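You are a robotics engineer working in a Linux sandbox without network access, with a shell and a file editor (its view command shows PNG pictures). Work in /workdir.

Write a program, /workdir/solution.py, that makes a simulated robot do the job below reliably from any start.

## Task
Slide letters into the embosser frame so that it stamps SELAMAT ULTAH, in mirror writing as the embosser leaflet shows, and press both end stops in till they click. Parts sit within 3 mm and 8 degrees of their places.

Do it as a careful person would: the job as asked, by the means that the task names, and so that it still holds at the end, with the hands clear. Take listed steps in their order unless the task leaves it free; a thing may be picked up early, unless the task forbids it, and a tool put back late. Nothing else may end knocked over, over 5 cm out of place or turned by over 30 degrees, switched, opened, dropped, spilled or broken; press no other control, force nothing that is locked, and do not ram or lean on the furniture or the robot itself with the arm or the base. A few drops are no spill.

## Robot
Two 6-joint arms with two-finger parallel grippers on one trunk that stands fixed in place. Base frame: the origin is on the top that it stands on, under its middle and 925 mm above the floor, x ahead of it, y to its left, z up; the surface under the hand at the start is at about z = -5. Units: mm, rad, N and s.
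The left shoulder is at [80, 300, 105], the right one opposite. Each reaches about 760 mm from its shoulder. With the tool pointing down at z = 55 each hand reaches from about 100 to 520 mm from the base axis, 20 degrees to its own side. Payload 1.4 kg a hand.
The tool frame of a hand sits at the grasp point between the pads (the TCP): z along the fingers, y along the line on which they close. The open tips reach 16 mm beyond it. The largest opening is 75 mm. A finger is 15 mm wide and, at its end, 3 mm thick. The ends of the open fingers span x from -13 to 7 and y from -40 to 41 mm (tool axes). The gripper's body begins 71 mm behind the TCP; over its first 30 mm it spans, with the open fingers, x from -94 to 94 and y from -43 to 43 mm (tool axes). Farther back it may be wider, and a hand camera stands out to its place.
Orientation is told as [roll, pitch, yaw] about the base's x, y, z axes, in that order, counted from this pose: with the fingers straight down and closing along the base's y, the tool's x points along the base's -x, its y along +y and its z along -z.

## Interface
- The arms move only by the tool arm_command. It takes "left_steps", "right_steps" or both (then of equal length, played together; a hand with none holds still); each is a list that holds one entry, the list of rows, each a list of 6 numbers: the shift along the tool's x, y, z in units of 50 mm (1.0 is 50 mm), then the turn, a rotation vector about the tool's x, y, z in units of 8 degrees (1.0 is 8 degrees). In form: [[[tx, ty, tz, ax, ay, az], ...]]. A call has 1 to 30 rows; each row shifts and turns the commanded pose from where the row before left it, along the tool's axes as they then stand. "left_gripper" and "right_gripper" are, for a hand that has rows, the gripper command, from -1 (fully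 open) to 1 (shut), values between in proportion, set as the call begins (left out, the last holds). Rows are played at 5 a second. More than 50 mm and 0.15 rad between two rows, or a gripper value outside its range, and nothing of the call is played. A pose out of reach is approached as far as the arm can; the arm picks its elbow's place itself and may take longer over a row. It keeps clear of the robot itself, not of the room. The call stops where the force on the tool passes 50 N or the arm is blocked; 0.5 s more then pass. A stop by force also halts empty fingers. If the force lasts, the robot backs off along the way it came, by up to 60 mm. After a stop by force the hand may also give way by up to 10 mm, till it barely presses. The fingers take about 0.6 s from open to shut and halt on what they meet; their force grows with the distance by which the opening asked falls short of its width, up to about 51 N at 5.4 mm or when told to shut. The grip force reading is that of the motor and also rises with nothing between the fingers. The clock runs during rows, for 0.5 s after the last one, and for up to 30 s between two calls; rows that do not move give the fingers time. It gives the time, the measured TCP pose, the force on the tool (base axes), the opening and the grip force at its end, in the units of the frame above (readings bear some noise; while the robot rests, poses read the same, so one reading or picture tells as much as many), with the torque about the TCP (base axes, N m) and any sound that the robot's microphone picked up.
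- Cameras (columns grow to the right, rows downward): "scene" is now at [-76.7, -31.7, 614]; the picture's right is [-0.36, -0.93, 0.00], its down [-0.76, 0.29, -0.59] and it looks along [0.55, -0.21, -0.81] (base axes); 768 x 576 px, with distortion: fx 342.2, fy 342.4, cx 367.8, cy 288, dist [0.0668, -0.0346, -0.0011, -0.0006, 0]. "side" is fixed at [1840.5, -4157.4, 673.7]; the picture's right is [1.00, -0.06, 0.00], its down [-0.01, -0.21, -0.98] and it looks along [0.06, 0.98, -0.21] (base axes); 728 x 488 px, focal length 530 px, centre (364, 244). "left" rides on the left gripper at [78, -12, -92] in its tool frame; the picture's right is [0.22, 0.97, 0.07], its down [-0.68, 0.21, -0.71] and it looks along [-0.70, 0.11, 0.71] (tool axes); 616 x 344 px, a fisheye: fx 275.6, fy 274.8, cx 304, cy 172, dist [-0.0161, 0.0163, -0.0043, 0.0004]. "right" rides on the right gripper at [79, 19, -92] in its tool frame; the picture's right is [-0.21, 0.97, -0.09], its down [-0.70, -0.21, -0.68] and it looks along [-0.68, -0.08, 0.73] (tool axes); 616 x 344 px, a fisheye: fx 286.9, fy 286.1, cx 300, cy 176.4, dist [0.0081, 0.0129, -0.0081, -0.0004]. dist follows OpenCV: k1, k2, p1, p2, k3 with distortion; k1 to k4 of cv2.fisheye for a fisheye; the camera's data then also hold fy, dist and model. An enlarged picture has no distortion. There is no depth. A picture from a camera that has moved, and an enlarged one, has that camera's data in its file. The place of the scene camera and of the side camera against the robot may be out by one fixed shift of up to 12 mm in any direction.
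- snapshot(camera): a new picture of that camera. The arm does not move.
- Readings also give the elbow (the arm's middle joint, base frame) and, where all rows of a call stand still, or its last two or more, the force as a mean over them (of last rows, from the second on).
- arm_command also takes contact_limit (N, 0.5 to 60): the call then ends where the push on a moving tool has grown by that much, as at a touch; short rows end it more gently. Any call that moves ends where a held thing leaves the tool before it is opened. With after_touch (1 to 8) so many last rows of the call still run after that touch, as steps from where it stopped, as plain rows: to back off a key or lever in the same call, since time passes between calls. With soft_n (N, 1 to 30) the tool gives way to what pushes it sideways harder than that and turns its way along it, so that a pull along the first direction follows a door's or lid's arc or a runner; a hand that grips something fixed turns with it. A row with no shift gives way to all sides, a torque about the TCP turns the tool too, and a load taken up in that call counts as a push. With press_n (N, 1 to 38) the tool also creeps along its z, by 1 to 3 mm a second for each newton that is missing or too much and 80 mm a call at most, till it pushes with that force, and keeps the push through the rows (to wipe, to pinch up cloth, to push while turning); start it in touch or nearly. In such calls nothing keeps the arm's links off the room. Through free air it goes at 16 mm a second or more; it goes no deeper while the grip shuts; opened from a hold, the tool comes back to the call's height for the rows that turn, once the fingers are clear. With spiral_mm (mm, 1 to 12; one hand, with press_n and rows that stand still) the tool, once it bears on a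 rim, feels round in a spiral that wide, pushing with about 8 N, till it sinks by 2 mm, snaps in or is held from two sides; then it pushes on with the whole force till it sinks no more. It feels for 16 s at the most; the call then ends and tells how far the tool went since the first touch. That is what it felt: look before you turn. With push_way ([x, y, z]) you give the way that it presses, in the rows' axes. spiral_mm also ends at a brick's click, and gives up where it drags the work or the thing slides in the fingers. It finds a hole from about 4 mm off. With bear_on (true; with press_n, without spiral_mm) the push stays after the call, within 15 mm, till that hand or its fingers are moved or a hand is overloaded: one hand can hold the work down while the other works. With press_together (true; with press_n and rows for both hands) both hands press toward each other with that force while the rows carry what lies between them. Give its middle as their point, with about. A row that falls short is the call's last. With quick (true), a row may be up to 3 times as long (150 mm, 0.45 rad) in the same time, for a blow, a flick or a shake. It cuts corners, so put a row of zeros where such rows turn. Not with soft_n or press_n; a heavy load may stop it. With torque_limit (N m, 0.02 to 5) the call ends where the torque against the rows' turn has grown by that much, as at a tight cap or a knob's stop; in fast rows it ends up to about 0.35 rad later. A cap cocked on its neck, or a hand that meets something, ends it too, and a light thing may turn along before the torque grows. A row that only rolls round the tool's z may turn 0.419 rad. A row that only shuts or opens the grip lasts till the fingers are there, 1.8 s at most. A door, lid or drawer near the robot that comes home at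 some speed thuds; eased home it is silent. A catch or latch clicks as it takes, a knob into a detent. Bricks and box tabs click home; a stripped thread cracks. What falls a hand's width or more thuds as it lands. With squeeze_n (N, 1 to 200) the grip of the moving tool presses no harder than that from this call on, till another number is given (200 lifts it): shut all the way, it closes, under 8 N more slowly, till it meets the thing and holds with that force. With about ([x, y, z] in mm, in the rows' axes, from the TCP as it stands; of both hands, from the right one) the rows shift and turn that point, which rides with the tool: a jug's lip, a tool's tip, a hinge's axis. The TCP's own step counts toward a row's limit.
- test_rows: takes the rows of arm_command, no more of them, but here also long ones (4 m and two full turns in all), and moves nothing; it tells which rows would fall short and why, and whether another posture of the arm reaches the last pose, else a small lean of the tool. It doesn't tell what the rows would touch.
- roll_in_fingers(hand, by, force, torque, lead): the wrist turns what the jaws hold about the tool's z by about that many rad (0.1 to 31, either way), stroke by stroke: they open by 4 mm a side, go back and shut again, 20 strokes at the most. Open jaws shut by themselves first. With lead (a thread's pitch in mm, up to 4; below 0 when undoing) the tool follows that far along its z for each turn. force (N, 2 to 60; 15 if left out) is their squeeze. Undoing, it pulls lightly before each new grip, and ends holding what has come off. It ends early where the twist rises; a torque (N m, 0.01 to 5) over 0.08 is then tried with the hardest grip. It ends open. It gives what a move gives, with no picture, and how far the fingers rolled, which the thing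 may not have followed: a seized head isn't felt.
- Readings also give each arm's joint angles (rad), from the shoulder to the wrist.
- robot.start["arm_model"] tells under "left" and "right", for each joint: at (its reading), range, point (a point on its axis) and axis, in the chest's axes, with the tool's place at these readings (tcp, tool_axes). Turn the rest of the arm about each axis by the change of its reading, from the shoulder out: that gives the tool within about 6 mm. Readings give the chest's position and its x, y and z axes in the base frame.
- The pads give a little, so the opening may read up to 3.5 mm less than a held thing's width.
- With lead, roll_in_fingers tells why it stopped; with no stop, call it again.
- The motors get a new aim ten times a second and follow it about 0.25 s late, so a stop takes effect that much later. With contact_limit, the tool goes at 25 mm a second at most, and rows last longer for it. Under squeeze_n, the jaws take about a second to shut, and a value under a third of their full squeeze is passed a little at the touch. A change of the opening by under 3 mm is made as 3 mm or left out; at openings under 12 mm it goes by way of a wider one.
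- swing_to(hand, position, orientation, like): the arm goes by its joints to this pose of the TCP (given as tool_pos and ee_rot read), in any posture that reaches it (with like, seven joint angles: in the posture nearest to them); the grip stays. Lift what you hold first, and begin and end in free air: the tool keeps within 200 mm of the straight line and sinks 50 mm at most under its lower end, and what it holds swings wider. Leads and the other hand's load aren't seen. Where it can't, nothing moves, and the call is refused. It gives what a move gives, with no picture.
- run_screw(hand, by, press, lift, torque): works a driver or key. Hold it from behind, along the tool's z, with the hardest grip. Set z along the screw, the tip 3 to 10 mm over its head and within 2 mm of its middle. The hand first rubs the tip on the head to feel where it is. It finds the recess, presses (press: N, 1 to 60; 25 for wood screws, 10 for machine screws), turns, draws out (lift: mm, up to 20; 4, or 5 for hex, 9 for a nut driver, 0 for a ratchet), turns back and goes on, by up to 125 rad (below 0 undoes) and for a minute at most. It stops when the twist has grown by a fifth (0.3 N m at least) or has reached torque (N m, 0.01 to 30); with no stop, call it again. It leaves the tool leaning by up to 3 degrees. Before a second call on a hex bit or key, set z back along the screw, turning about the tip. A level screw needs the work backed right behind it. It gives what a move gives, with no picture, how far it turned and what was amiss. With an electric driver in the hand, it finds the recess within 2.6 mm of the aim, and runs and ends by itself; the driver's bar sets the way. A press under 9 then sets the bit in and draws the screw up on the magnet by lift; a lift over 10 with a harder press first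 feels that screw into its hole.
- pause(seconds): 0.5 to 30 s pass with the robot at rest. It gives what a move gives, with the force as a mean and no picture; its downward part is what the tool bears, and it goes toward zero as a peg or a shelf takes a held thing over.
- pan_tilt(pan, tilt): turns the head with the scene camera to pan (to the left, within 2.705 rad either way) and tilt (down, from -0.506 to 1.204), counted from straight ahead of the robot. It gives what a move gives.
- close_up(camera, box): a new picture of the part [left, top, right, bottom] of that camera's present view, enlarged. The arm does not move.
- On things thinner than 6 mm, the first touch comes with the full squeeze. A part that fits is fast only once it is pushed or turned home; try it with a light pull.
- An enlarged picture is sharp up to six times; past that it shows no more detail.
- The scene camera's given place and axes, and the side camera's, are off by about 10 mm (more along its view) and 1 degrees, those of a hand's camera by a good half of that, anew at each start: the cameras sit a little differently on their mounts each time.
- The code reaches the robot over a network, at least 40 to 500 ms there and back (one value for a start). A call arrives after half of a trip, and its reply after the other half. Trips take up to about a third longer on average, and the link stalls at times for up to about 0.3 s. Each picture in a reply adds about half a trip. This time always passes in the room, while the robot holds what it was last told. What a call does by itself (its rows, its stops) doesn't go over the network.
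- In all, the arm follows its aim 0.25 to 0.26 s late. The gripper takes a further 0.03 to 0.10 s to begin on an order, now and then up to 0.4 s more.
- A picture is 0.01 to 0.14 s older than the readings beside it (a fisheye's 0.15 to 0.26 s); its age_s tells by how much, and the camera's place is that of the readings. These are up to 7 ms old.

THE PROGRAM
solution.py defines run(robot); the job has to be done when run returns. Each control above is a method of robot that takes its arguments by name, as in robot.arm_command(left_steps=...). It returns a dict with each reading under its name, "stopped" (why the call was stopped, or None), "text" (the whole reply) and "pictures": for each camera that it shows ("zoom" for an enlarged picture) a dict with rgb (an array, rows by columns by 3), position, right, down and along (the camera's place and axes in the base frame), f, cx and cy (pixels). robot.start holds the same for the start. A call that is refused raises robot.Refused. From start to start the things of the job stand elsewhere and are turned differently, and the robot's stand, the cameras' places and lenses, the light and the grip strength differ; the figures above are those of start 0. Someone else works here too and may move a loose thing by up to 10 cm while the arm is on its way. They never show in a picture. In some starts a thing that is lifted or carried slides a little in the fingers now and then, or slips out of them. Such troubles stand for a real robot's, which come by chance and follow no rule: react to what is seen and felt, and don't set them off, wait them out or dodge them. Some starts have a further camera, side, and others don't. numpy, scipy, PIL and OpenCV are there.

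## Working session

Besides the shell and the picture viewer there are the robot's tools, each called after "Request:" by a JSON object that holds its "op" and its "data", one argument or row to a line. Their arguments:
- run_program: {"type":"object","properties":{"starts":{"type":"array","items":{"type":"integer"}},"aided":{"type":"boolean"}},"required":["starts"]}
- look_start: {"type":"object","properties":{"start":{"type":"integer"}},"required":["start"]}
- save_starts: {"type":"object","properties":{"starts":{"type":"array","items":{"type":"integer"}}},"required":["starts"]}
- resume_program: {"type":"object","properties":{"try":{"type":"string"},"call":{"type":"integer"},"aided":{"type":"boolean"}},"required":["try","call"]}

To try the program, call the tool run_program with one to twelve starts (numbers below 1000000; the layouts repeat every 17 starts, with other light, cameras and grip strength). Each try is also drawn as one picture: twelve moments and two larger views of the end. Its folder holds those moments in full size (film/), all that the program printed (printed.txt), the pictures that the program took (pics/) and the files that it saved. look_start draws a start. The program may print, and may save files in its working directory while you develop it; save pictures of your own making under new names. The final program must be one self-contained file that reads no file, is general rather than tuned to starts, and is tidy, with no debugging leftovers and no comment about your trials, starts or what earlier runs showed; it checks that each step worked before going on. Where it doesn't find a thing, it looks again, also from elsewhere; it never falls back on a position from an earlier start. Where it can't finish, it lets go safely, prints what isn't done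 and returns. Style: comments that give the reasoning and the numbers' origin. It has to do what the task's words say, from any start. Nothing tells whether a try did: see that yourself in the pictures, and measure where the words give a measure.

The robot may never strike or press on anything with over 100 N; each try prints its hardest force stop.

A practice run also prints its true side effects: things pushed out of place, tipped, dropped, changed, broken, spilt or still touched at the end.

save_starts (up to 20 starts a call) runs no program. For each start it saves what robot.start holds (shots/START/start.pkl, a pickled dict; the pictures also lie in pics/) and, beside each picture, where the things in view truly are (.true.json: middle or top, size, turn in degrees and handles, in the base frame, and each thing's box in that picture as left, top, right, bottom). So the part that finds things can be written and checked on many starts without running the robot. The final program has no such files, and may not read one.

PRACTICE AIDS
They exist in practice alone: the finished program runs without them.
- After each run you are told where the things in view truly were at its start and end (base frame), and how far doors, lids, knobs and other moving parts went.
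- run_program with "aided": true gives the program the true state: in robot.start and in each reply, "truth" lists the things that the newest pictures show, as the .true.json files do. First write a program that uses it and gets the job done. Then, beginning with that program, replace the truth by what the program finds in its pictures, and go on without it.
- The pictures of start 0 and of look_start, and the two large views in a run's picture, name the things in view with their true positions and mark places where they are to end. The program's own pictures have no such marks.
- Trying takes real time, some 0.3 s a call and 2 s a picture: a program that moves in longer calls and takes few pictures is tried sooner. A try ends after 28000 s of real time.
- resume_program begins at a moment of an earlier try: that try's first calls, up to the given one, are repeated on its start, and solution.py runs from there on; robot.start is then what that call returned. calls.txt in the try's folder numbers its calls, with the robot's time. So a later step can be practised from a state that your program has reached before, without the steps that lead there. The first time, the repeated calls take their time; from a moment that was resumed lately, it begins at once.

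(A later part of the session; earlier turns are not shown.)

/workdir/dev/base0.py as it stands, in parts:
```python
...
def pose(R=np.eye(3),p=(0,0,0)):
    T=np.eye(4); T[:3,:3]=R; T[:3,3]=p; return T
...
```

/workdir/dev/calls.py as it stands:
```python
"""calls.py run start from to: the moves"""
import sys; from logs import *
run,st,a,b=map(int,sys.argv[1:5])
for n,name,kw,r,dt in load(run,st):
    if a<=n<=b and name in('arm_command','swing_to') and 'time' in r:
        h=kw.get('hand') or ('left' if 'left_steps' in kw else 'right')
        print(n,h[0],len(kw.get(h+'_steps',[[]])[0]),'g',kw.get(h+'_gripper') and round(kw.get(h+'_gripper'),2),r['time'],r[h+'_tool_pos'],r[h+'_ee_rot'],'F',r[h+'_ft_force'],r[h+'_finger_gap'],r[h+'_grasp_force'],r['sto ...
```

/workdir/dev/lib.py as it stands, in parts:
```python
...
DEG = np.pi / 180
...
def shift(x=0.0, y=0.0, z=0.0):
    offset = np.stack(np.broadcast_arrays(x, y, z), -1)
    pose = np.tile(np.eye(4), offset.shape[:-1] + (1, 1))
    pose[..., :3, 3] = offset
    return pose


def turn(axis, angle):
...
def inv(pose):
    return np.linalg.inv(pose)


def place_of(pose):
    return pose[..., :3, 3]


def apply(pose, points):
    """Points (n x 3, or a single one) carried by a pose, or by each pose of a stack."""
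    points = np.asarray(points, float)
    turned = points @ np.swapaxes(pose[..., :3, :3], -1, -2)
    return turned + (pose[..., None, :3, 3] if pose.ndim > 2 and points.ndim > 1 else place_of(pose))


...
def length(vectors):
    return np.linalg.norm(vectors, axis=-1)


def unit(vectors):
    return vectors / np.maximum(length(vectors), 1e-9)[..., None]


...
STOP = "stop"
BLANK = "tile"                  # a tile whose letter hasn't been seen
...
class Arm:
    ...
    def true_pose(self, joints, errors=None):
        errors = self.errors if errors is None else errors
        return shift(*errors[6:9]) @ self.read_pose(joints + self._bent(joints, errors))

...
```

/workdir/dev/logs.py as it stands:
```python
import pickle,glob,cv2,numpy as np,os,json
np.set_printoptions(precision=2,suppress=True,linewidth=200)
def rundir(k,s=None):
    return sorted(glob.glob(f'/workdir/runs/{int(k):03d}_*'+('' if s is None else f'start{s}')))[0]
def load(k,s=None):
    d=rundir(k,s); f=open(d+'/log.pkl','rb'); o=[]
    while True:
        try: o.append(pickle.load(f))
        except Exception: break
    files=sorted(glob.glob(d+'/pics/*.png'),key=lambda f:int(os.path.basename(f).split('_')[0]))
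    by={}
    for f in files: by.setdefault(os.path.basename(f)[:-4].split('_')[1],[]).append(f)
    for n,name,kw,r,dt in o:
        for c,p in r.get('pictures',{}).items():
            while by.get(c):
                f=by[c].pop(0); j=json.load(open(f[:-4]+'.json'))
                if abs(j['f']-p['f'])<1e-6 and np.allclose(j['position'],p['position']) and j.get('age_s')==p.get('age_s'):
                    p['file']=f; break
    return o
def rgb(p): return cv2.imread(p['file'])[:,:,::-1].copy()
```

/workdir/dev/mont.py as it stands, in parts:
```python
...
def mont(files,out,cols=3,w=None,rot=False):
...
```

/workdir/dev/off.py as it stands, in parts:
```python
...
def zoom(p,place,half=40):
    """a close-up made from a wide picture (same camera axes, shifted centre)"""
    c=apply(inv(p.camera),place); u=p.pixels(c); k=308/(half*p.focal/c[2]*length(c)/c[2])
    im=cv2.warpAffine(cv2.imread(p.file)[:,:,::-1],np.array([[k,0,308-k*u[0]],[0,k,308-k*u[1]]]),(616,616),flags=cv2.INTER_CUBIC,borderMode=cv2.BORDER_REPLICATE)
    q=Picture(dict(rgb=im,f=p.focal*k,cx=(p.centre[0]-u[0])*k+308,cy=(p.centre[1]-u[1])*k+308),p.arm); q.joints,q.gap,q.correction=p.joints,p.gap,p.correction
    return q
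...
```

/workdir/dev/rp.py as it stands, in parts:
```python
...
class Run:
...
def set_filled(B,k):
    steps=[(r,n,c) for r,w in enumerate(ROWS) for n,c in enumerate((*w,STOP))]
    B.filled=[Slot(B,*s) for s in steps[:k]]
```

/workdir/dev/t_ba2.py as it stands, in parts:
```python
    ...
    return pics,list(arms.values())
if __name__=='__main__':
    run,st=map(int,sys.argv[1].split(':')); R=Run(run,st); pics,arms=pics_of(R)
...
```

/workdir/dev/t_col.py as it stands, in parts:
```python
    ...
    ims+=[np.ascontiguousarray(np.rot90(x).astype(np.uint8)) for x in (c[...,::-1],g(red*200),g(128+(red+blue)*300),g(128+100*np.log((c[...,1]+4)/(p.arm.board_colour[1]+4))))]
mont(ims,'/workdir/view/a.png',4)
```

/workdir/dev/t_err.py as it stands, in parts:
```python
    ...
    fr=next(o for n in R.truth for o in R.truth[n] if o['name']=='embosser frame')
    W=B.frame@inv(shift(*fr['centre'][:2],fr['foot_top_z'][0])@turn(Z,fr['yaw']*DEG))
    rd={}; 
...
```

Request:
{"op": "run_program", "data": {
  "starts": [3,9,16,11,0,1,5,6,7,13],
  "aided": true
}}

```text
start 3: the program ran to its end; ended at 923 s after 638 calls; force stops 0; side effects: none; picture: runs/017_start3/film.png
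truly, at the start (base frame, mm): letter s tile middle [504.0, -256.0, 14.0], turned -51.0 degrees; letter e tile middle [206.0, -92.0, 14.0], turned 37.0 degrees; letter l tile middle [504.0, -69.0, 14.0], turned -36.0 degrees; letter a tile middle [418.0, -206.0, 14.0], turned -61.0 degrees; letter m tile middle [524.0, -166.0, 14.0], turned -124.0 degrees; letter a tile middle [418.0, -8.0, 14.0], turned -4.0 degrees; letter t tile middle [508.0, 13.0, 14.0], turned 66.0 degrees; letter u tile middle [441.0, -386.0, 14.0], turned -119.0 degrees; letter a tile middle [212.0, -211.0, 14.0], turned -25.0 degrees; letter l tile middle [167.0, 48.0, 0.0], turned -136.0 degrees; letter t tile middle [240.0, -316.0, 14.0], turned -60.0 degrees; letter h tile middle [477.0, 69.0, 14.0], turned -80.0 degrees; end stop middle [397.0, 53.0, 12.0], turned -33.0 degrees; end stop middle [318.0, 205.0, 12.0], turned 114.0 degrees; letter f tile middle [356.0, -326.0, 14.0], turned -89.0 degrees; rice vinegar bottle middle [360.0, 432.0, 111.0], turned 76.0 degrees
truly, at the end (base frame, mm): letter s tile middle [356.0, -187.0, 27.0], turned 90.0 degrees; letter e tile middle [356.0, -167.0, 27.0], turned -89.0 degrees; letter l tile middle [356.0, -146.0, 27.0], turned -89.0 degrees; letter a tile middle [355.0, -126.0, 27.0], turned -89.0 degrees; letter m tile middle [355.0, -106.0, 27.0], turned -89.0 degrees; letter a tile middle [355.0, -86.0, 27.0], turned -89.0 degrees; letter t tile middle [309.0, -127.0, 27.0], turned -89.0 degrees; letter u tile middle [309.0, -168.0, 27.0], turned -89.0 degrees; letter a tile middle [309.0, -107.0, 27.0], turned -89.0 degrees; letter l tile middle [309.0, -148.0, 27.0], turned -89.0 degrees; letter t tile middle [355.0, -65.0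, 27.0], turned -89.0 degrees; letter h tile middle [309.0, -87.0, 27.0], turned -89.0 degrees; end stop middle [355.0, -43.0, 25.0], turned -88.0 degrees; end stop middle [309.0, -64.0, 25.0], turned 92.0 degrees; letter f tile middle [356.0, -326.0, 14.0], turned -89.0 degrees; rice vinegar bottle middle [360.0, 432.0, 111.0], turned 76.0 degrees
Trying again: the fingers hold 25.3 mm, not the L's 19.2.
All letters are set and both end stops have clicked.

start 9: the program ran to its end; ended at 803 s after 531 calls; force stops 0; side effects: none; picture: runs/017_start9/film.png
truly, at the start (base frame, mm): letter s tile middle [446.0, -31.0, 15.0], turned 140.0 degrees; letter e tile middle [479.0, -206.0, 15.0], turned 176.0 degrees; letter l tile middle [413.0, -79.0, 15.0], turned -94.0 degrees; letter a tile middle [202.0, -358.0, 15.0], turned 176.0 degrees; letter m tile middle [423.0, -434.0, 15.0], turned 158.0 degrees; letter a tile middle [478.0, 84.0, 15.0], turned -63.0 degrees; letter t tile middle [267.0, -440.0, 15.0], turned 124.0 degrees; letter u tile middle [484.0, 22.0, 15.0], turned 176.0 degrees; letter a tile middle [456.0, -107.0, 15.0], turned 25.0 degrees; letter l tile middle [230.0, -26.0, 15.0], turned -51.0 degrees; letter t tile middle [205.0, -197.0, 15.0], turned -17.0 degrees; letter h tile middle [503.0, -124.0, 15.0], turned -146.0 degrees; end stop middle [405.0, -227.0, 13.0], turned -4.0 degrees; end stop middle [381.0, -282.0, 13.0], turned 125.0 degrees; letter f tile middle [327.0, -361.0, 15.0], turned -96.0 degrees; embosser board middle [358.0, -163.0, 4.0], turned -96.0 degrees
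truly, at the end (base frame, mm): letter s tile middle [343.0, -232.0, 26.0], turned 84.0 degrees; letter e tile middle [345.0, -213.0, 26.0], turned -96.0 degrees; letter l tile middle [304.0, -190.0, 26.0], turned -96.0 degrees; letter a tile middle [354.0, -137.0, 26.0], turned -96.0 degrees; letter m tile middle [352.0, -156.0, 26.0], turned -96.0 degrees; letter a tile middle [350.0, -175.0, 26.0], turned -96.0 degrees; letter t tile middle [355.0, -118.0, 26.0], turned -96.0 degrees; letter u tile middle [302.0, -209.0, 26.0], turned -96.0 degrees; letter a tile middle [308.0, -152.0, 26.0], turned -96.0 degrees; letter l tile middle [347.0, -194.0, 26.0], turned -96.0 degrees; letter t tile middle [306.0, -171.0, 26.0], turned -96.0 degrees; letter h tile middle [310.0, -133.0, 26.0], turned -96.0 degrees; end stop middle [312.0, -111.0, 24.0], turned 85.0 degrees; end stop middle [358.0, -97.0, 24.0], turned -96.0 degrees; letter f tile middle [327.0, -361.0, 15.0], turned -96.0 degrees; embosser frame middle [329.0, -160.0, 14.0], turned -96.0 degrees
All letters are set and both end stops have clicked.

start 16: the program ran to its end; ended at 1076 s after 675 calls; force stops 0; side effects: none; picture: runs/017_start16/film.png
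truly, at the start (base frame, mm): letter s tile middle [246.0, 26.0, 18.0], turned 6.0 degrees; letter e tile middle [319.0, 222.0, 18.0], turned -136.0 degrees; letter l tile middle [489.0, -182.0, 18.0], turned 168.0 degrees; letter a tile middle [275.0, -155.0, 18.0], turned -1.0 degrees; letter m tile middle [339.0, -206.0, 18.0], turned -9.0 degrees; letter a tile middle [436.0, -16.0, 18.0], turned -157.0 degrees; letter t tile middle [498.0, -12.0, 18.0], turned -152.0 degrees; letter u tile middle [480.0, 103.0, 18.0], turned -128.0 degrees; letter a tile middle [509.0, -127.0, 18.0], turned 53.0 degrees; letter l tile middle [434.0, -63.0, 18.0], turned 111.0 degrees; letter t tile middle [227.0, 70.0, 18.0], turned 79.0 degrees; letter h tile middle [455.0, -167.0, 18.0], turned -157.0 degrees; end stop middle [271.0, 223.0, 17.0], turned 95.0 degrees; end stop middle [434.0, -356.0, 17.0], turned 47.0 degrees; letter f tile middle [382.0, -278.0, 18.0], turned -85.0 degrees; letter k tile middle [345.0, 123.0, 18.0], turned -85.0 degrees
truly, at the end (base frame, mm): letter s tile middle [372.0, -148.0, 29.0], turned 95.0 degrees; letter e tile middle [370.0, -129.0, 29.0], turned -85.0 degrees; letter l tile middle [369.0, -110.0, 29.0], turned -85.0 degrees; letter a tile middle [363.0, -53.0, 29.0], turned -85.0 degrees; letter m tile middle [365.0, -72.0, 29.0], turned -85.0 degrees; letter a tile middle [367.0, -91.0, 29.0], turned -85.0 degrees; letter t tile middle [362.0, -33.0, 29.0], turned -85.0 degrees; letter u tile middle [327.0, -133.0, 29.0], turned -85.0 degrees; letter a tile middle [321.0, -76.0, 29.0], turned -85.0 degrees; letter l tile middle [325.0, -114.0, 29.0], turned -85.0 degrees; letter t tile middle [323.0, -95.0, 29.0],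 turned -85.0 degrees; letter h tile middle [319.0, -57.0, 29.0], turned -85.0 degrees; end stop middle [317.0, -35.0, 27.0], turned 95.0 degrees; end stop middle [359.0, -12.0, 27.0], turned 95.0 degrees; letter f tile middle [382.0, -278.0, 18.0], turned -85.0 degrees; letter k tile middle [345.0, 123.0, 18.0], turned -85.0 degrees
Trying again: the fingers hold 0.0 mm, not the tile's 19.2.
Trying again: the U can't be brought into a grip for the frame.
All letters are set and both end stops have clicked.

start 11: the program ran to its end; ended at 916 s after 572 calls; force stops 0; side effects: none; picture: runs/017_start11/film.png
truly, at the start (base frame, mm): letter s tile middle [305.0, -192.0, 10.0], turned -122.0 degrees; letter e tile middle [453.0, -134.0, 10.0], turned 147.0 degrees; letter l tile middle [252.0, -152.0, 10.0], turned 35.0 degrees; letter a tile middle [263.0, -195.0, 10.0], turned -32.0 degrees; letter m tile middle [418.0, 179.0, 10.0], turned -139.0 degrees; letter a tile middle [270.0, -252.0, 10.0], turned 165.0 degrees; letter t tile middle [498.0, -112.0, 10.0], turned -1.0 degrees; letter u tile middle [352.0, -322.0, 10.0], turned -29.0 degrees; letter a tile middle [425.0, -268.0, 10.0], turned 24.0 degrees; letter l tile middle [267.0, 146.0, 10.0], turned 7.0 degrees; letter t tile middle [405.0, 59.0, 10.0], turned 42.0 degrees; letter h tile middle [475.0, -21.0, 10.0], turned -168.0 degrees; end stop middle [466.0, -266.0, 8.0], turned 27.0 degrees; end stop middle [468.0, 59.0, 8.0], turned 87.0 degrees; letter f tile middle [344.0, -250.0, 10.0], turned -88.0 degrees; letter k tile middle [332.0, 129.0, 10.0], turned -88.0 degrees
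truly, at the end (base frame, mm): letter s tile middle [342.0, -126.0, 20.0], turned -88.0 degrees; letter e tile middle [341.0, -108.0, 20.0], turned -88.0 degrees; letter l tile middle [300.0, -91.0, 20.0], turned -88.0 degrees; letter a tile middle [339.0, -35.0, 20.0], turned -88.0 degrees; letter m tile middle [340.0, -53.0, 20.0], turned -88.0 degrees; letter a tile middle [341.0, -71.0, 20.0], turned -88.0 degrees; letter t tile middle [299.0, -73.0, 20.0], turned -88.0 degrees; letter u tile middle [300.0, -109.0, 20.0], turned -88.0 degrees; letter a tile middle [298.0, -55.0, 20.0], turned -88.0 degrees; letter l tile middle [341.0, -90.0, 20.0], turned -88.0 degrees; letter t tile middle [338.0, -17.0, 20.0], turned -88.0 degrees; letter h tile middle [297.0, -37.0, 20.0], turned -88.0 degrees; end stop middle [338.0, 3.0, 19.0], turned 92.0 degrees; end stop middle [297.0, -16.0, 19.0], turned 92.0 degrees; letter f tile middle [344.0, -250.0, 10.0], turned -88.0 degrees; paperback middle [194.0, 474.0, 76.0], turned 8.0 degrees
All letters are set and both end stops have clicked.

start 0: the program ran to its end; ended at 2091 s after 950 calls; force stops 0; side effects: none; picture: runs/017_start0/film.png
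truly, at the start (base frame, mm): letter s tile middle [365.0, 113.0, 21.0], turned 98.0 degrees; letter e tile middle [179.0, -221.0, 21.0], turned -156.0 degrees; letter l tile middle [494.0, -303.0, 21.0], turned 20.0 degrees; letter a tile middle [323.0, 10.0, 21.0], turned -114.0 degrees; letter m tile middle [471.0, -45.0, 21.0], turned -31.0 degrees; letter a tile middle [205.0, -123.0, 21.0], turned 63.0 degrees; letter t tile middle [223.0, -277.0, 21.0], turned 178.0 degrees; letter u tile middle [273.0, 197.0, 21.0], turned -159.0 degrees; letter a tile middle [408.0, -390.0, 21.0], turned -45.0 degrees; letter l tile middle [483.0, -101.0, 21.0], turned -147.0 degrees; letter t tile middle [438.0, -140.0, 21.0], turned 156.0 degrees; letter h tile middle [437.0, -89.0, 21.0], turned 112.0 degrees; end stop middle [464.0, 71.0, 19.0], turned 126.0 degrees; end stop middle [382.0, 5.0, 19.0], turned 100.0 degrees; letter f tile middle [326.0, -348.0, 21.0], turned -89.0 degrees; embosser board middle [334.0, -122.0, 7.0], turned -89.0 degrees
truly, at the end (base frame, mm): letter s tile middle [327.0, -202.0, 35.0], turned 91.0 degrees; letter e tile middle [327.0, -181.0, 35.0], turned -89.0 degrees; letter l tile middle [277.0, -160.0, 35.0], turned -89.0 degrees; letter a tile middle [327.0, -138.0, 35.0], turned -89.0 degrees; letter m tile middle [326.0, -116.0, 35.0], turned -89.0 degrees; letter a tile middle [326.0, -94.0, 35.0], turned -89.0 degrees; letter t tile middle [326.0, -73.0, 35.0], turned -89.0 degrees; letter u tile middle [277.0, -182.0, 35.0], turned -89.0 degrees; letter a tile middle [301.0, -151.0, 42.0], turned -94.0 degrees; letter l tile middle [327.0, -159.0, 35.0], turned -89.0 degrees; letter t tile middle [277.0, -138.0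, 35.0], turned -89.0 degrees; letter h tile middle [437.0, -89.0, 21.0], turned 112.0 degrees; end stop middle [325.0, -49.0, 33.0], turned 91.0 degrees; end stop middle [381.0, 5.0, 19.0], turned 100.0 degrees; letter f tile middle [326.0, -348.0, 21.0], turned -89.0 degrees; embosser leaflet middle [652.0, -140.0, 150.0], turned -90.0 degrees
Trying again: dropped.
Trying again: dropped.
Trying again: dropped.
Trying again: dropped.
Trying again: the fingers hold 26.9 mm, not the tile's 20.4.
Trying again: the fingers hold 0.0 mm, not the tile's 20.4.
Trying again: the fingers hold 0.0 mm, not the tile's 21.5.
Trying again: dropped.
Trying again: dropped.
Trying again: the fingers hold 0.0 mm, not the tile's 20.4.
CRASH RuntimeError('dev cap')

start 1: the program ran to its end; ended at 1114 s after 883 calls; force stops 0; side effects: none; picture: runs/017_start1/film.png
truly, at the start (base frame, mm): letter s tile middle [345.0, 4.0, 14.0], turned -5.0 degrees; letter a tile middle [380.0, 251.0, 14.0], turned -62.0 degrees; letter m tile middle [405.0, -79.0, 14.0], turned 131.0 degrees; letter a tile middle [447.0, 322.0, 14.0], turned -9.0 degrees; letter t tile middle [371.0, -40.0, 14.0], turned 109.0 degrees; letter u tile middle [214.0, 311.0, 14.0], turned -75.0 degrees; letter a tile middle [380.0, 15.0, 14.0], turned -127.0 degrees; letter l tile middle [344.0, -234.0, 14.0], turned 57.0 degrees; letter h tile middle [268.0, -32.0, 14.0], turned 6.0 degrees; end stop middle [426.0, 137.0, 13.0], turned 122.0 degrees; end stop middle [450.0, 101.0, 13.0], turned 95.0 degrees; letter k tile middle [326.0, 274.0, 14.0], turned -96.0 degrees; letter f tile middle [286.0, -97.0, 14.0], turned -96.0 degrees; embosser board middle [315.0, 87.0, 3.0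], turned -96.0 degrees; embosser frame middle [288.0, 90.0, 13.0], turned -96.0 degrees; embosser leaflet middle [585.0, 59.0, 129.0], turned -97.0 degrees
truly, at the end (base frame, mm): letter s tile middle [302.0, 21.0, 26.0], turned -96.0 degrees; letter e tile middle [305.0, 39.0, 26.0], turned -96.0 degrees; letter l tile middle [208.0, -75.0, 13.0], turned 14.0 degrees; letter a tile middle [380.0, 250.0, 14.0], turned -62.0 degrees; letter m tile middle [405.0, -80.0, 14.0], turned 131.0 degrees; letter a tile middle [310.0, 92.0, 26.0], turned -96.0 degrees; letter t tile middle [371.0, -41.0, 14.0], turned 109.0 degrees; letter u tile middle [214.0, 311.0, 14.0], turned -75.0 degrees; letter a tile middle [310.0, 74.0, 28.0], turned 84.0 degrees; letter l tile middle [306.0, 57.0, 26.0], turned -96.0 degrees; letter t tile middle [148.0, -107.0, 14.0], turned 9.0 degrees; letter h tile middle [268.0, -33.0, 14.0], turned 6.0 degrees; end stop middle [426.0, 137.0, 13.0], turned 122.0 degrees; end stop middle [450.0, 100.0, 13.0], turned 95.0 degrees; letter k tile middle [326.0, 273.0, 14.0], turned -96.0 degrees; letter f tile middle [286.0, -98.0, 14.0], turned -96.0 degrees
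Trying again: dropped.
Trying again: dropped.
Trying again: the A sticks 18 mm short of its place.
Trying again: the A sticks 18 mm short of its place.
Trying again: the A sticks 18 mm short of its place.
Trying again: the A sticks 18 mm short of its place.
Trying again: the A sticks 18 mm short of its place.
Trying again: the A sticks 18 mm short of its place.
Trying again: the A sticks 18 mm short of its place.
Trying again: the A sticks 18 mm short of its place.
Trying again: the A sticks 18 mm short of its place.
Trying again: the A sticks 18 mm short of its place.
Trying again: the A sticks 18 mm short of its place.
Giving up: the A can't be set.
Not done: A of SELAMAT, M of SELAMAT, A of SELAMAT, T of SELAMAT, stop of SELAMAT, U of ULTAH, L of ULTAH, T of ULTAH, A of ULTAH, H of ULTAH, stop of ULTAH

start 5: the program ran to its end; ended at 1758 s after 950 calls; force stops 0; side effects: the hand isn't clear of em stop1; picture: runs/017_start5/film.png
truly, at the start (base frame, mm): letter s tile middle [211.0, -319.0, 16.0], turned -44.0 degrees; letter e tile middle [432.0, -329.0, 16.0], turned 71.0 degrees; letter l tile middle [414.0, 145.0, 16.0], turned -42.0 degrees; letter a tile middle [489.0, -52.0, 16.0], turned 4.0 degrees; letter m tile middle [305.0, -342.0, 16.0], turned -116.0 degrees; letter a tile middle [449.0, -41.0, 16.0], turned -11.0 degrees; letter t tile middle [422.0, -225.0, 16.0], turned -53.0 degrees; letter u tile middle [496.0, -101.0, 16.0], turned -164.0 degrees; letter a tile middle [516.0, 90.0, 16.0], turned 174.0 degrees; letter l tile middle [247.0, -223.0, 16.0], turned -133.0 degrees; letter t tile middle [514.0, 13.0, 16.0], turned 11.0 degrees; letter h tile middle [487.0, -200.0, 16.0], turned -171.0 degrees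; end stop middle [263.0, -110.0, 14.0], turned -77.0 degrees; end stop middle [314.0, -231.0, 14.0], turned -173.0 degrees; letter f tile middle [338.0, -300.0, 16.0], turned -97.0 degrees; letter k tile middle [384.0, 93.0, 16.0], turned -97.0 degrees
truly, at the end (base frame, mm): letter s tile middle [355.0, -173.0, 28.0], turned -96.0 degrees; letter e tile middle [357.0, -154.0, 28.0], turned -96.0 degrees; letter l tile middle [414.0, 145.0, 16.0], turned -42.0 degrees; letter a tile middle [489.0, -52.0, 16.0], turned 4.0 degrees; letter m tile middle [363.0, -98.0, 28.0], turned -96.0 degrees; letter a tile middle [362.0, -116.0, 28.0], turned -96.0 degrees; letter t tile middle [340.0, -123.0, 34.0], turned -96.0 degrees; letter u tile middle [495.0, -101.0, 16.0], turned -164.0 degrees; letter a tile middle [366.0, -79.0, 28.0], turned -96.0 degrees; letter l tile middle [360.0, -135.0, 28.0], turned -96.0 degrees; letter t tile middle [368.0, -60.0, 28.0], turned -96.0 degrees; letter h tile middle [486.0, -200.0, 16.0], turned -171.0 degrees; end stop middle [263.0, -110.0, 14.0], turned -77.0 degrees; end stop middle [370.0, -39.0, 27.0], turned -96.0 degrees; embosser frame middle [341.0, -101.0, 15.0], turned -96.0 degrees; embosser board middle [370.0, -104.0, 4.0], turned -97.0 degrees
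Trying again: the fingers hold 0.0 mm, not the tile's 18.9.
Trying again: the fingers hold 0.0 mm, not the tile's 17.9.
Trying again: the fingers hold 0.0 mm, not the tile's 17.9.
Trying again: the fingers hold 0.0 mm, not the tile's 17.9.
Trying again: the fingers hold 0.0 mm, not the tile's 17.9.
Trying again: the fingers hold 0.0 mm, not the tile's 18.1.
Trying again: the fingers hold 0.0 mm, not the tile's 18.1.
Trying again: the fingers hold 0.0 mm, not the tile's 18.1.
Trying again: the left hand is held 9 mm off its aim.
Trying again: dropped.
Trying again: dropped.
Trying again: the fingers hold 23.1 mm, not the tile's 17.9.
Trying again: dropped.
Trying again: the right hand is held 8 mm off its aim.
Trying again: dropped.
CRASH RuntimeError('dev cap')

start 6: the program ran to its end; ended at 1970 s after 606 calls; force stops 0; side effects: em frame was pushed out of place; picture: runs/017_start6/film.png
truly, at the start (base frame, mm): letter s tile middle [298.0, -449.0, 17.0], turned 52.0 degrees; letter e tile middle [246.0, 51.0, 17.0], turned -172.0 degrees; letter l tile middle [384.0, -285.0, 17.0], turned -52.0 degrees; letter a tile middle [487.0, -315.0, 17.0], turned 163.0 degrees; letter m tile middle [515.0, -50.0, 17.0], turned 23.0 degrees; letter a tile middle [431.0, -215.0, 17.0], turned -19.0 degrees; letter t tile middle [261.0, -367.0, 17.0], turned 16.0 degrees; letter u tile middle [414.0, -42.0, 17.0], turned 10.0 degrees; letter a tile middle [216.0, -377.0, 17.0], turned 38.0 degrees; letter l tile middle [282.0, 142.0, 17.0], turned 82.0 degrees; letter t tile middle [430.0, -148.0, 17.0], turned -33.0 degrees; letter h tile middle [414.0, -107.0, 17.0], turned -33.0 degrees; end stop middle [505.0, 29.0, 15.0], turned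 21.0 degrees; end stop middle [443.0, 130.0, 15.0], turned 25.0 degrees; letter f tile middle [351.0, -328.0, 17.0], turned -91.0 degrees; embosser frame middle [335.0, -115.0, 16.0], turned -91.0 degrees
truly, at the end (base frame, mm): letter s tile middle [376.0, 168.0, 30.0], turned -150.0 degrees; letter e tile middle [394.0, 178.0, 30.0], turned -150.0 degrees; letter l tile middle [541.0, 383.0, 3.0], turned -139.0 degrees; letter a tile middle [487.0, -315.0, 17.0], turned 163.0 degrees; letter m tile middle [516.0, -50.0, 17.0], turned 23.0 degrees; letter a tile middle [431.0, -215.0, 17.0], turned -19.0 degrees; letter t tile middle [261.0, -367.0, 17.0], turned 16.0 degrees; letter u tile middle [414.0, -42.0, 17.0], turned 10.0 degrees; letter a tile middle [216.0, -377.0, 17.0], turned 38.0 degrees; letter l tile middle [411.0, 190.0, 34.0], turned -150.0 degrees; letter t tile middle [430.0, -148.0, 17.0], turned -33.0 degrees; letter h tile middle [415.0, -107.0, 17.0], turned -33.0 degrees; end stop middle [505.0, 28.0, 15.0], turned 21.0 degrees; end stop middle [443.0, 130.0, 15.0], turned 25.0 degrees; letter f tile middle [351.0, -328.0, 17.0], turned -91.0 degrees; embosser frame middle [402.0, 209.0, 16.0], turned -150.0 degrees
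Trying again: dropped.
Trying again: the L can't be brought into a grip for the frame.
Trying again: the left hand is held 16 mm off its aim.
Trying again: the left hand is held 8 mm off its aim.
Trying again: the left hand is held 8 mm off its aim.
Looking again: the board and the frame don't fit the right camera's pictures.
Looking again: the board and the frame don't fit the right camera's pictures.
Looking again: the board and the frame don't fit the right camera's pictures.
Giving up: the embosser frame isn't to be found in its seat on the board.
Not done: L of SELAMAT, A of SELAMAT, M of SELAMAT, A of SELAMAT, T of SELAMAT, stop of SELAMAT, U of ULTAH, L of ULTAH, T of ULTAH, A of ULTAH, H of ULTAH, stop of ULTAH

start 7: the program ran to its end; ended at 2211 s after 950 calls; force stops 0; side effects: none; picture: runs/017_start7/film.png
truly, at the start (base frame, mm): letter s tile middle [401.0, -360.0, 12.0], turned 81.0 degrees; letter e tile middle [370.0, -202.0, 12.0], turned -32.0 degrees; letter l tile middle [438.0, 173.0, 12.0], turned 175.0 degrees; letter a tile middle [486.0, -190.0, 12.0], turned -90.0 degrees; letter m tile middle [222.0, 63.0, 12.0], turned 42.0 degrees; letter a tile middle [435.0, -141.0, 12.0], turned -143.0 degrees; letter t tile middle [274.0, -103.0, 12.0], turned 89.0 degrees; letter u tile middle [438.0, 100.0, 12.0], turned -3.0 degrees; letter a tile middle [430.0, -54.0, 12.0], turned 10.0 degrees; letter l tile middle [301.0, -285.0, 12.0], turned -39.0 degrees; letter t tile middle [496.0, 19.0, 12.0], turned 1.0 degrees; letter h tile middle [270.0, -140.0, 12.0], turned -5.0 degrees; end stop middle [530.0, -172.0, 10.0], turned -47.0 degrees; end stop middle [538.0, -237.0, 10.0], turned 31.0 degrees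; letter f tile middle [385.0, -269.0, 12.0], turned -86.0 degrees; letter k tile middle [360.0, 120.0, 12.0], turned -86.0 degrees
truly, at the end (base frame, mm): letter s tile middle [379.0, -144.0, 24.0], turned -86.0 degrees; letter e tile middle [378.0, -125.0, 24.0], turned -86.0 degrees; letter l tile middle [438.0, 173.0, 12.0], turned 175.0 degrees; letter a tile middle [376.0, -88.0, 24.0], turned -86.0 degrees; letter t tile middle [274.0, -103.0, 12.0], turned 89.0 degrees; letter u tile middle [438.0, 100.0, 12.0], turned -3.0 degrees; letter a tile middle [430.0, -54.0, 12.0], turned 10.0 degrees; letter l tile middle [377.0, -107.0, 24.0], turned -86.0 degrees; letter t tile middle [496.0, 19.0, 12.0], turned 1.0 degrees; letter h tile middle [270.0, -140.0, 12.0], turned -5.0 degrees; end stop middle [530.0, -172.0, 10.0], turned -47.0 degrees; end stop middle [538.0, -237.0, 10.0], turned 31.0 degrees; letter k tile middle [360.0, 120.0, 12.0], turned -86.0 degrees; embosser board middle [382.0, -74.0, 0.0], turned -86.0 degrees; embosser leaflet middle [667.0, -65.0, 130.0], turned -88.0 degrees; embosser frame middle [353.0, -77.0, 11.0], turned -86.0 degrees
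Trying again: the fingers hold 0.0 mm, not the tile's 18.6.
Trying again: the fingers hold 0.0 mm, not the tile's 18.6.
Trying again: the fingers hold 0.0 mm, not the tile's 17.7.
Trying again: the fingers hold 0.0 mm, not the tile's 17.7.
Trying again: the M can't be brought into a grip for the frame.
Trying again: the fingers hold 0.0 mm, not the tile's 18.6.
Trying again: the fingers hold 0.0 mm, not the tile's 17.6.
Trying again: the right hand is held 5 mm off its aim.
Trying again: the fingers hold 0.0 mm, not the tile's 17.6.
Trying again: the M can't be brought into a grip for the frame.
Trying again: the fingers hold 0.0 mm, not the tile's 17.9.
CRASH RuntimeError('dev cap')

start 13: the program ran to its end; ended at 1575 s after 777 calls; force stops 0; side effects: none; picture: runs/017_start13/film.png
truly, at the start (base frame, mm): letter s tile middle [441.0, -61.0, 17.0], turned 75.0 degrees; letter e tile middle [495.0, -122.0, 17.0], turned -170.0 degrees; letter l tile middle [498.0, 344.0, 17.0], turned -121.0 degrees; letter a tile middle [486.0, -161.0, 17.0], turned 131.0 degrees; letter m tile middle [264.0, -187.0, 17.0], turned 107.0 degrees; letter a tile middle [440.0, 56.0, 17.0], turned -174.0 degrees; letter t tile middle [519.0, 190.0, 17.0], turned 166.0 degrees; letter u tile middle [272.0, 181.0, 17.0], turned -50.0 degrees; letter a tile middle [345.0, -68.0, 17.0], turned 73.0 degrees; letter l tile middle [505.0, -45.0, 17.0], turned 11.0 degrees; letter t tile middle [255.0, 43.0, 17.0], turned 80.0 degrees; letter h tile middle [325.0, 327.0, 17.0], turned 114.0 degrees; end stop middle [423.0, -180.0, 15.0], turned 15.0 degrees; end stop middle [511.0, 133.0, 15.0], turned 47.0 degrees; letter k tile middle [391.0,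 255.0, 17.0], turned -95.0 degrees; letter f tile middle [360.0, -129.0, 17.0], turned -95.0 degrees
truly, at the end (base frame, mm): letter s tile middle [372.0, -5.0, 27.0], turned 86.0 degrees; letter e tile middle [373.0, 14.0, 27.0], turned -94.0 degrees; letter l tile middle [375.0, 32.0, 27.0], turned -94.0 degrees; letter a tile middle [377.0, 50.0, 27.0], turned -94.0 degrees; letter m tile middle [378.0, 69.0, 27.0], turned -94.0 degrees; letter a tile middle [336.0, 71.0, 27.0], turned -94.0 degrees; letter t tile middle [335.0, 53.0, 27.0], turned -94.0 degrees; letter u tile middle [332.0, 16.0, 27.0], turned -94.0 degrees; letter a tile middle [379.0, 87.0, 27.0], turned -94.0 degrees; letter l tile middle [333.0, 34.0, 27.0], turned -94.0 degrees; letter t tile middle [381.0, 105.0, 27.0], turned -94.0 degrees; letter h tile middle [338.0, 89.0, 27.0], turned -95.0 degrees; end stop middle [382.0, 126.0, 25.0], turned 86.0 degrees; end stop middle [415.0, 108.0, 20.0], turned 37.0 degrees; letter k tile middle [391.0, 255.0, 17.0], turned -94.0 degrees; letter f tile middle [360.0, -129.0, 17.0], turned -94.0 degrees
Trying again: dropped.
Trying again: dropped.
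Trying again: dropped.
Trying again: dropped.
Trying again: the fingers hold 22.8 mm, not the tile's 17.4.
Giving up: no stop is to be found where it can be grasped.
Not done: stop of ULTAH
```

```bash
cd /workdir/dev && cat > ds.py <<'E'
"""dataset of askew identifications with the truth"""
from rp import *
def truth_at(R,n):
    """true parts (name, middle in the calibrated frame, tilt, yaw) as last seen up to call n"""
    if not hasattr(R,'T'):
        f=next(t for k in sorted(R.truth) for t in R.truth[k] if t['name']=='embosser frame')
        R.T=R.board.frame@inv(shift(*f['centre'][:2],f['foot_top_z'][0])@turn(Z,f['yaw']*DEG))
    return [(t['name'].split()[1].upper() if 'tile' in t['name'] else STOP,apply(R.T,t['centre']),t['tilt'],t['yaw']) for t in R.truth.get(n,[]) if 'tile' in t['name'] or t['name']=='end stop']
def cases(run,starts,askew=True):
    for st in starts:
        R=Run(run,st); nb=[n for n,kw in R.notes if 'board' in kw]+[10**6]
        for k in R.ids:
            if k.get('askew',False)!=askew or k['fit']>nb[1]-40: continue
            kw=R.pn[k['fit']]; a=R.arms[kw['pic']]; eye=place_of(a.true_pose(kw['joints'],kw['errors'])@kw['mount'])
            set_filled(R.board,k.get('filled',0))
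            T=[t for t in truth_at(R,k['fit']) if not any(length(t[1]-apply(q,[0,0,9]))<6 for _,q in R.board.set_parts)]
            d=[length(np.cross(t[1]-eye,unit(k['place']-eye))) for t in T]
            yield st,R,k,(T[np.argmin(d)] if T and min(d)<20 else None)
def verdict(B,kind,pose,t):
    if kind is None: return 'miss' if t else 'none'
    if t is None: return 'PHANTOM'
    m=apply(pose,[0,0,(9 if kind==STOP else 11)*B.scale[2]]); tilt=np.arccos(np.clip(pose[2,2],-1,1))/DEG
    dt=abs(tilt-t[2]) if kind!=STOP else min(abs(tilt-t[2]),abs(180-tilt-t[2]))
    return 'ok' if length(m-t[1])<7 and dt<12 and kind in(t[0],BLANK) else 'WRONG'
if __name__=='__main__':
    import sys; from mont import mont
    C=Counter(); ims={}; seen=set()
    for st,R,k,t in cases(17,(0,1,5,6,7,13,16,3)):
        v=verdict(R.board,k['kind'],k['pose'],t); C[st,v]+=1
        key=(st,v,tuple((t[1] if t else k['place'])[:2]//25))
        if v!='none' and key not in seen:
            seen.add(key); im=cv2.imread(R.zoom[k['fit']]['file'])
            for u,w in np.array(k['pixels'],float).reshape(-1,2): cv2.circle(im,(int(u),int(w)),2,(0,255,0),-1)
            im=cv2.resize(im[::-1,::-1][100:516,100:516],(160,160),interpolation=cv2.INTER_AREA)
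            cv2.putText(im,f"{st}:{k['fit']} {v[:3]} {t and t[2]}",(2,12),0,0.42,(0,255,255),1); ims.setdefault(v,[]).append(im)
    print(sorted(C.items()),{k:len(v) for k,v in ims.items()})
    mont(ims['PHANTOM'][:30]+ims['WRONG'][:20]+ims['miss'][:20],'/workdir/view/a.png',10)
E
python ds.py; for s in 0 1 5 6 13; do echo $s $(grep DROP ../runs/017_start$s/dev.txt); done
```

```text
[((0, 'PHANTOM'), 75), ((0, 'WRONG'), 6), ((0, 'miss'), 7), ((0, 'none'), 9), ((0, 'ok'), 3), ((1, 'PHANTOM'), 3), ((1, 'WRONG'), 3), ((1, 'none'), 2), ((3, 'PHANTOM'), 2), ((3, 'WRONG'), 1), ((3, 'none'), 7), ((3, 'ok'), 1), ((5, 'PHANTOM'), 16), ((5, 'miss'), 1), ((5, 'none'), 8), ((6, 'PHANTOM'), 53), ((6, 'WRONG'), 23), ((6, 'miss'), 15), ((6, 'none'), 92), ((7, 'PHANTOM'), 74), ((7, 'WRONG'), 6), ((7, 'none'), 12), ((13, 'PHANTOM'), 8), ((13, 'WRONG'), 2), ((13, 'miss'), 5), ((13, 'none'), 1), ((13, 'ok'), 16), ((16, 'PHANTOM'), 2), ((16, 'WRONG'), 1), ((16, 'none'), 9)] {'PHANTOM': 95, 'WRONG': 16, 'ok': 7, 'miss': 13}
0 [205] DROP A frame [319] DROP T frame [381] DROP stop high [491] DROP L frame [706] DROP T high [794] DROP A frame
1 [200] DROP L low [269] DROP A route
5 [722] DROP M low [791] DROP A frame [859] DROP T frame [928] DROP stop route
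6 [158] DROP L high
13 [262] DROP A frame [349] DROP stop frame [408] DROP U frame [562] DROP T route
```

View /workdir/view/a.png

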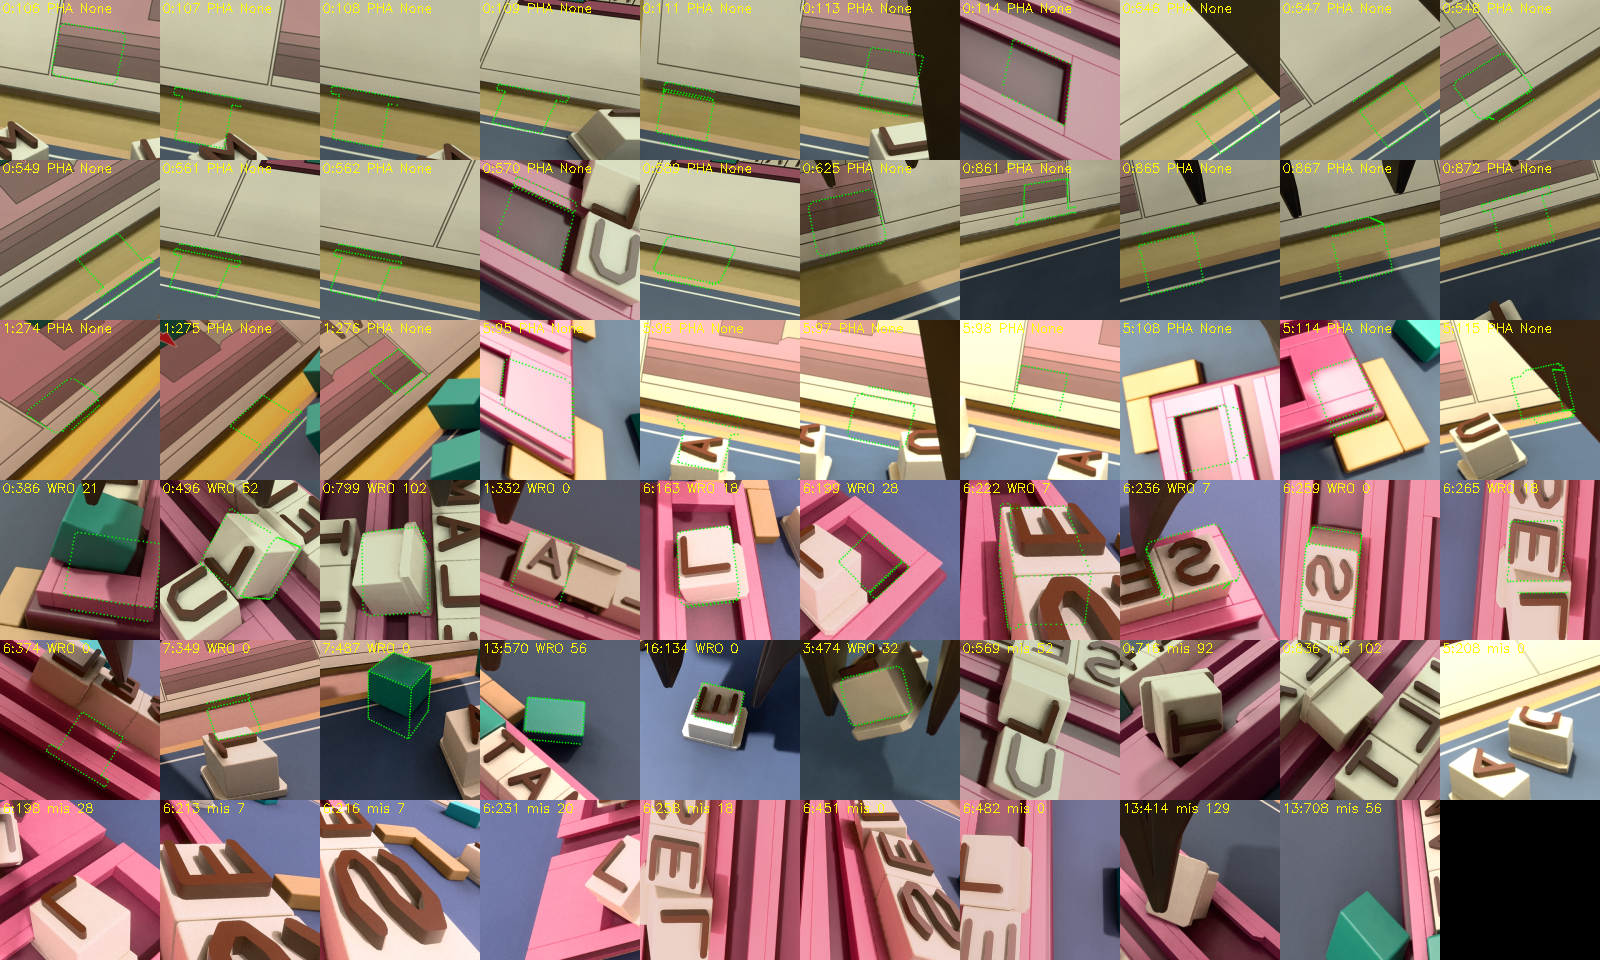

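```bash
cd /workdir/dev && ./lg 17 6 | sed -n '/DROP/,$p' | grep -v "askew.* -$" | head -24; cat > t_fr.py <<'E'
import sys; from logs import *
run,st,a,b=map(int,sys.argv[1:5]); keys=sys.argv[5:]; last={}
for n,name,kw,r,dt in load(run,st):
    for t in r.get('truth') or []:
        if any(k in t['name'] for k in keys):
            v=np.r_[t['centre'],t['yaw'],t['tilt']]; L=last.setdefault(t['name'],[])
            if not any(np.abs(v-w).max()<2.5 for w in L):
                L.append(v)
                if a<=n<=b: print(n,t['name'],v)
E
python t_fr.py 17 6 155 240 frame "letter l"; python calls.py 17 6 163 200 | cut -c1-130
```

```text
[158] DROP L high
[160] TROUBLE dropped
[163] askew [358.2 -49.3 12.3] tile [350.5 -59.4 23.4] 178 tilt 162
[164] askew [542.2 -11.3 12.3] tile [572.7 -0.3 7.8] -72 tilt 160
[166] search ['L', 'A', 'M', 'A', 'T', 'stop', 'U', 'L', 'T', 'A', 'H', 'stop'] 1
[166] known AAAFHKLMTTUsstt
[169] pick tile right [354.4 -63.7 41.8] tilt 0 cost 15.6 to [296.2 44.7 24.2]
[181] pick L right [376.3 -282.3 28.3] tilt 0 cost 0.0 to [238.6 46.4 2.7]
[199] askew [285.6 84. 12.3] tile [291.9 87.5 9.6] -83 tilt 89
[203] askew [237.6 -64. 12.3] tile [236.6 -60.9 8.5] -93 tilt 70
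[207] askew [297.6 16. 12.3] tile [289.1 25.9 12.9] -179 tilt 168
[208] askew [303.6 104. 12.3] tile [300.9 97. 14.] -83 tilt 34
[212] askew [237.4 -12. 12.3] tile [237.9 -15.6 11.9] -179 tilt 104
[222] askew [297.4 -18. 12.3] tile [289.2 -45.3 31.9] 85 tilt 76
[228] askew [290.1 37.3 12.3] tile [294.4 28.7 18.2] 180 tilt 157
[229] askew [266.1 27.3 12.3] tile [261.5 26.8 15.1] 94 tilt 74
[230] askew [276.1 59.3 12.3] tile [295. 74.8 14.9] 104 tilt 72
[232] askew [304.1 59.3 12.3] tile [299.8 61.8 12.2] 101 tilt 151
[233] askew [244.1 13.3 12.3] tile [240.1 -0.8 21.3] 179 tilt 173
[236] askew [306.1 -88.7 12.3] tile [285.8 -78.6 39.] -1 tilt 160
[237] askew [302.1 -62.7 12.3] tile [297.8 -60.4 21.8] 179 tilt 33
[238] askew [250.1 -38.7 12.3] tile [240.4 -52.9 21.] 179 tilt 166
[239] askew [286.1 9.3 12.3] tile [291.7 3.2 24.2] -165 tilt 122
[242] pick tile left [281.6 -64.8 56.7] tilt 34 cost 1.3 to [292.5 130.7 18.1]
158 letter l tile [362. -41.  58. -92.  13.]
159 letter l tile [356. -63.  34. -91.  18.]
171 letter l tile [356. -67.  34. -90.  18.]
172 letter l tile [359. -65.  51. -90.  19.]
172 embosser frame [ 337. -113.   30.  -91.    2.]
173 letter l tile [302.  44.  46. -89.  19.]
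173 embosser frame [280.  -4.  26. -91.   2.]
175 letter l tile [298.  42.  43. -90.  18.]
177 embosser frame [278.  -6.  25. -88.   0.]
185 letter l tile [ 384. -285.   42.  -51.    1.]
186 letter l tile [283.  10.  67. 139.   4.]
187 letter l tile [247.  43.  42. 160.   2.]
187 letter l tile [293.  43.  44. -89.  27.]
187 embosser frame [276.  -6.  24. -89.   9.]
189 letter l tile [295.  44.  42. -89.  24.]
191 letter l tile [250.  39.  38. 156.  22.]
212 letter l tile [251.  39.  38. 153.  23.]
214 letter l tile [251.  39.  38. 151.  20.]
225 letter l tile [293.  45.  44. -92.  25.]
225 embosser frame [273.  -6.  24. -92.   7.]
240 letter l tile [290.  45.  45. -91.  28.]
167 r 17 g None 280.9 [360.4, -59.6, 69.5] [0.115, -0.038, -0.047] F [-0.5, 0.2, 0.3] 0.0 43.2 
168 r 1 g 0.2 282.2 [360.3, -59.7, 69.5] [0.117, -0.035, -0.049] F [0.7, 0.7, 1.2] 30.0 0.0 
170 r 3 g None 285.4 [361.9, -60.4, 44.0] [0.065, -0.039, -0.022] F [-1.3, 0.5, 1.1] 30.0 0.1 
171 r 1 g 1.0 286.6 [361.8, -60.3, 44.0] [0.065, -0.039, -0.024] F [0.5, -1.7, 2.8] 20.0 60.0 
172 r 4 g None 288.2 [365.1, -60.9, 62.6] [0.065, -0.038, -0.028] F [-0.2, 0.3, -5.3] 19.6 60.0 
173 r 9 g None 290.9 [306.4, 50.7, 59.2] [0.071, -0.035, -0.026] F [-2.2, -2.3, -1.5] 19.5 60.0 
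175 r 3 g None 292.9 [302.5, 50.5, 55.8] [0.082, -0.033, -0.033] F [0.8, 2.4, 5.3] 19.5 60.3 
176 r 2 g None 294.1 [303.4, 49.7, 56.5] [0.082, -0.033, -0.036] F [-0.2, 0.2, 0.5] 19.5 60.0 
177 r 1 g 0.19 295.3 [303.5, 49.6, 56.5] [0.08, -0.033, -0.037] F [-0.3, 0.3, 0.2] 30.5 0.1 
178 r 4 g None 296.9 [303.2, 48.0, 80.0] [0.077, -0.03, -0.037] F [-1.7, -1.0, -2.4] 30.5 0.0 
180 r 17 g None 302.2 [384.5, -286.2, 50.0] [0.012, -0.026, -0.932] F [-1.4, 0.6, 0.4] 30.5 0.1 
182 r 2 g None 304.5 [385.4, -287.0, 53.6] [0.011, -0.03, -0.941] F [0.1, 1.0, -2.2] 30.5 0.1 
183 r 3 g None 305.9 [386.4, -286.1, 29.8] [0.016, -0.035, -0.939] F [0.0, 0.2, 0.9] 30.5 0.1 
184 r 1 g 1.0 307.2 [386.4, -286.1, 29.8] [0.016, -0.035, -0.939] F [0.7, -0.9, 1.4] 18.1 59.8 
185 r 4 g None 308.8 [385.4, -286.8, 55.6] [0.016, -0.033, -0.943] F [0.6, 0.8, -1.7] 18.1 60.0 
186 r 30 g None 315.6 [277.6, 14.9, 84.9] [-0.105, -0.02, 2.381] F [-1.4, -2.4, -0.5] 18.1 59.4 
187 r 7 g None 317.9 [242.2, 48.9, 60.2] [-0.044, 0.005, 2.747] F [-1.0, -1.1, 1.0] 18.1 59.9 
189 r 4 g None 320.1 [242.0, 49.9, 58.3] [-0.061, 0.039, 2.747] F [-1.2, 0.0, 14.1] 18.1 60.3 
190 r 2 g None 321.3 [242.7, 49.6, 60.1] [-0.063, 0.044, 2.746] F [-1.0, 0.1, 3.0] 18.1 60.3 
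191 r 1 g 0.22 322.5 [242.7, 50.0, 60.0] [-0.065, 0.044, 2.747] F [0.7, 1.7, 0.8] 29.1 0.0 
192 r 4 g None 324.1 [243.0, 48.4, 83.3] [-0.061, 0.043, 2.745] F [-0.5, -1.0, -0.8] 29.1 0.0 
194 r 5 g None 328.6 [228.9, 50.8, 57.6] [-0.043, 0.009, 2.691] F [0.7, -0.9, -0.5] 29.1 0.1 
```

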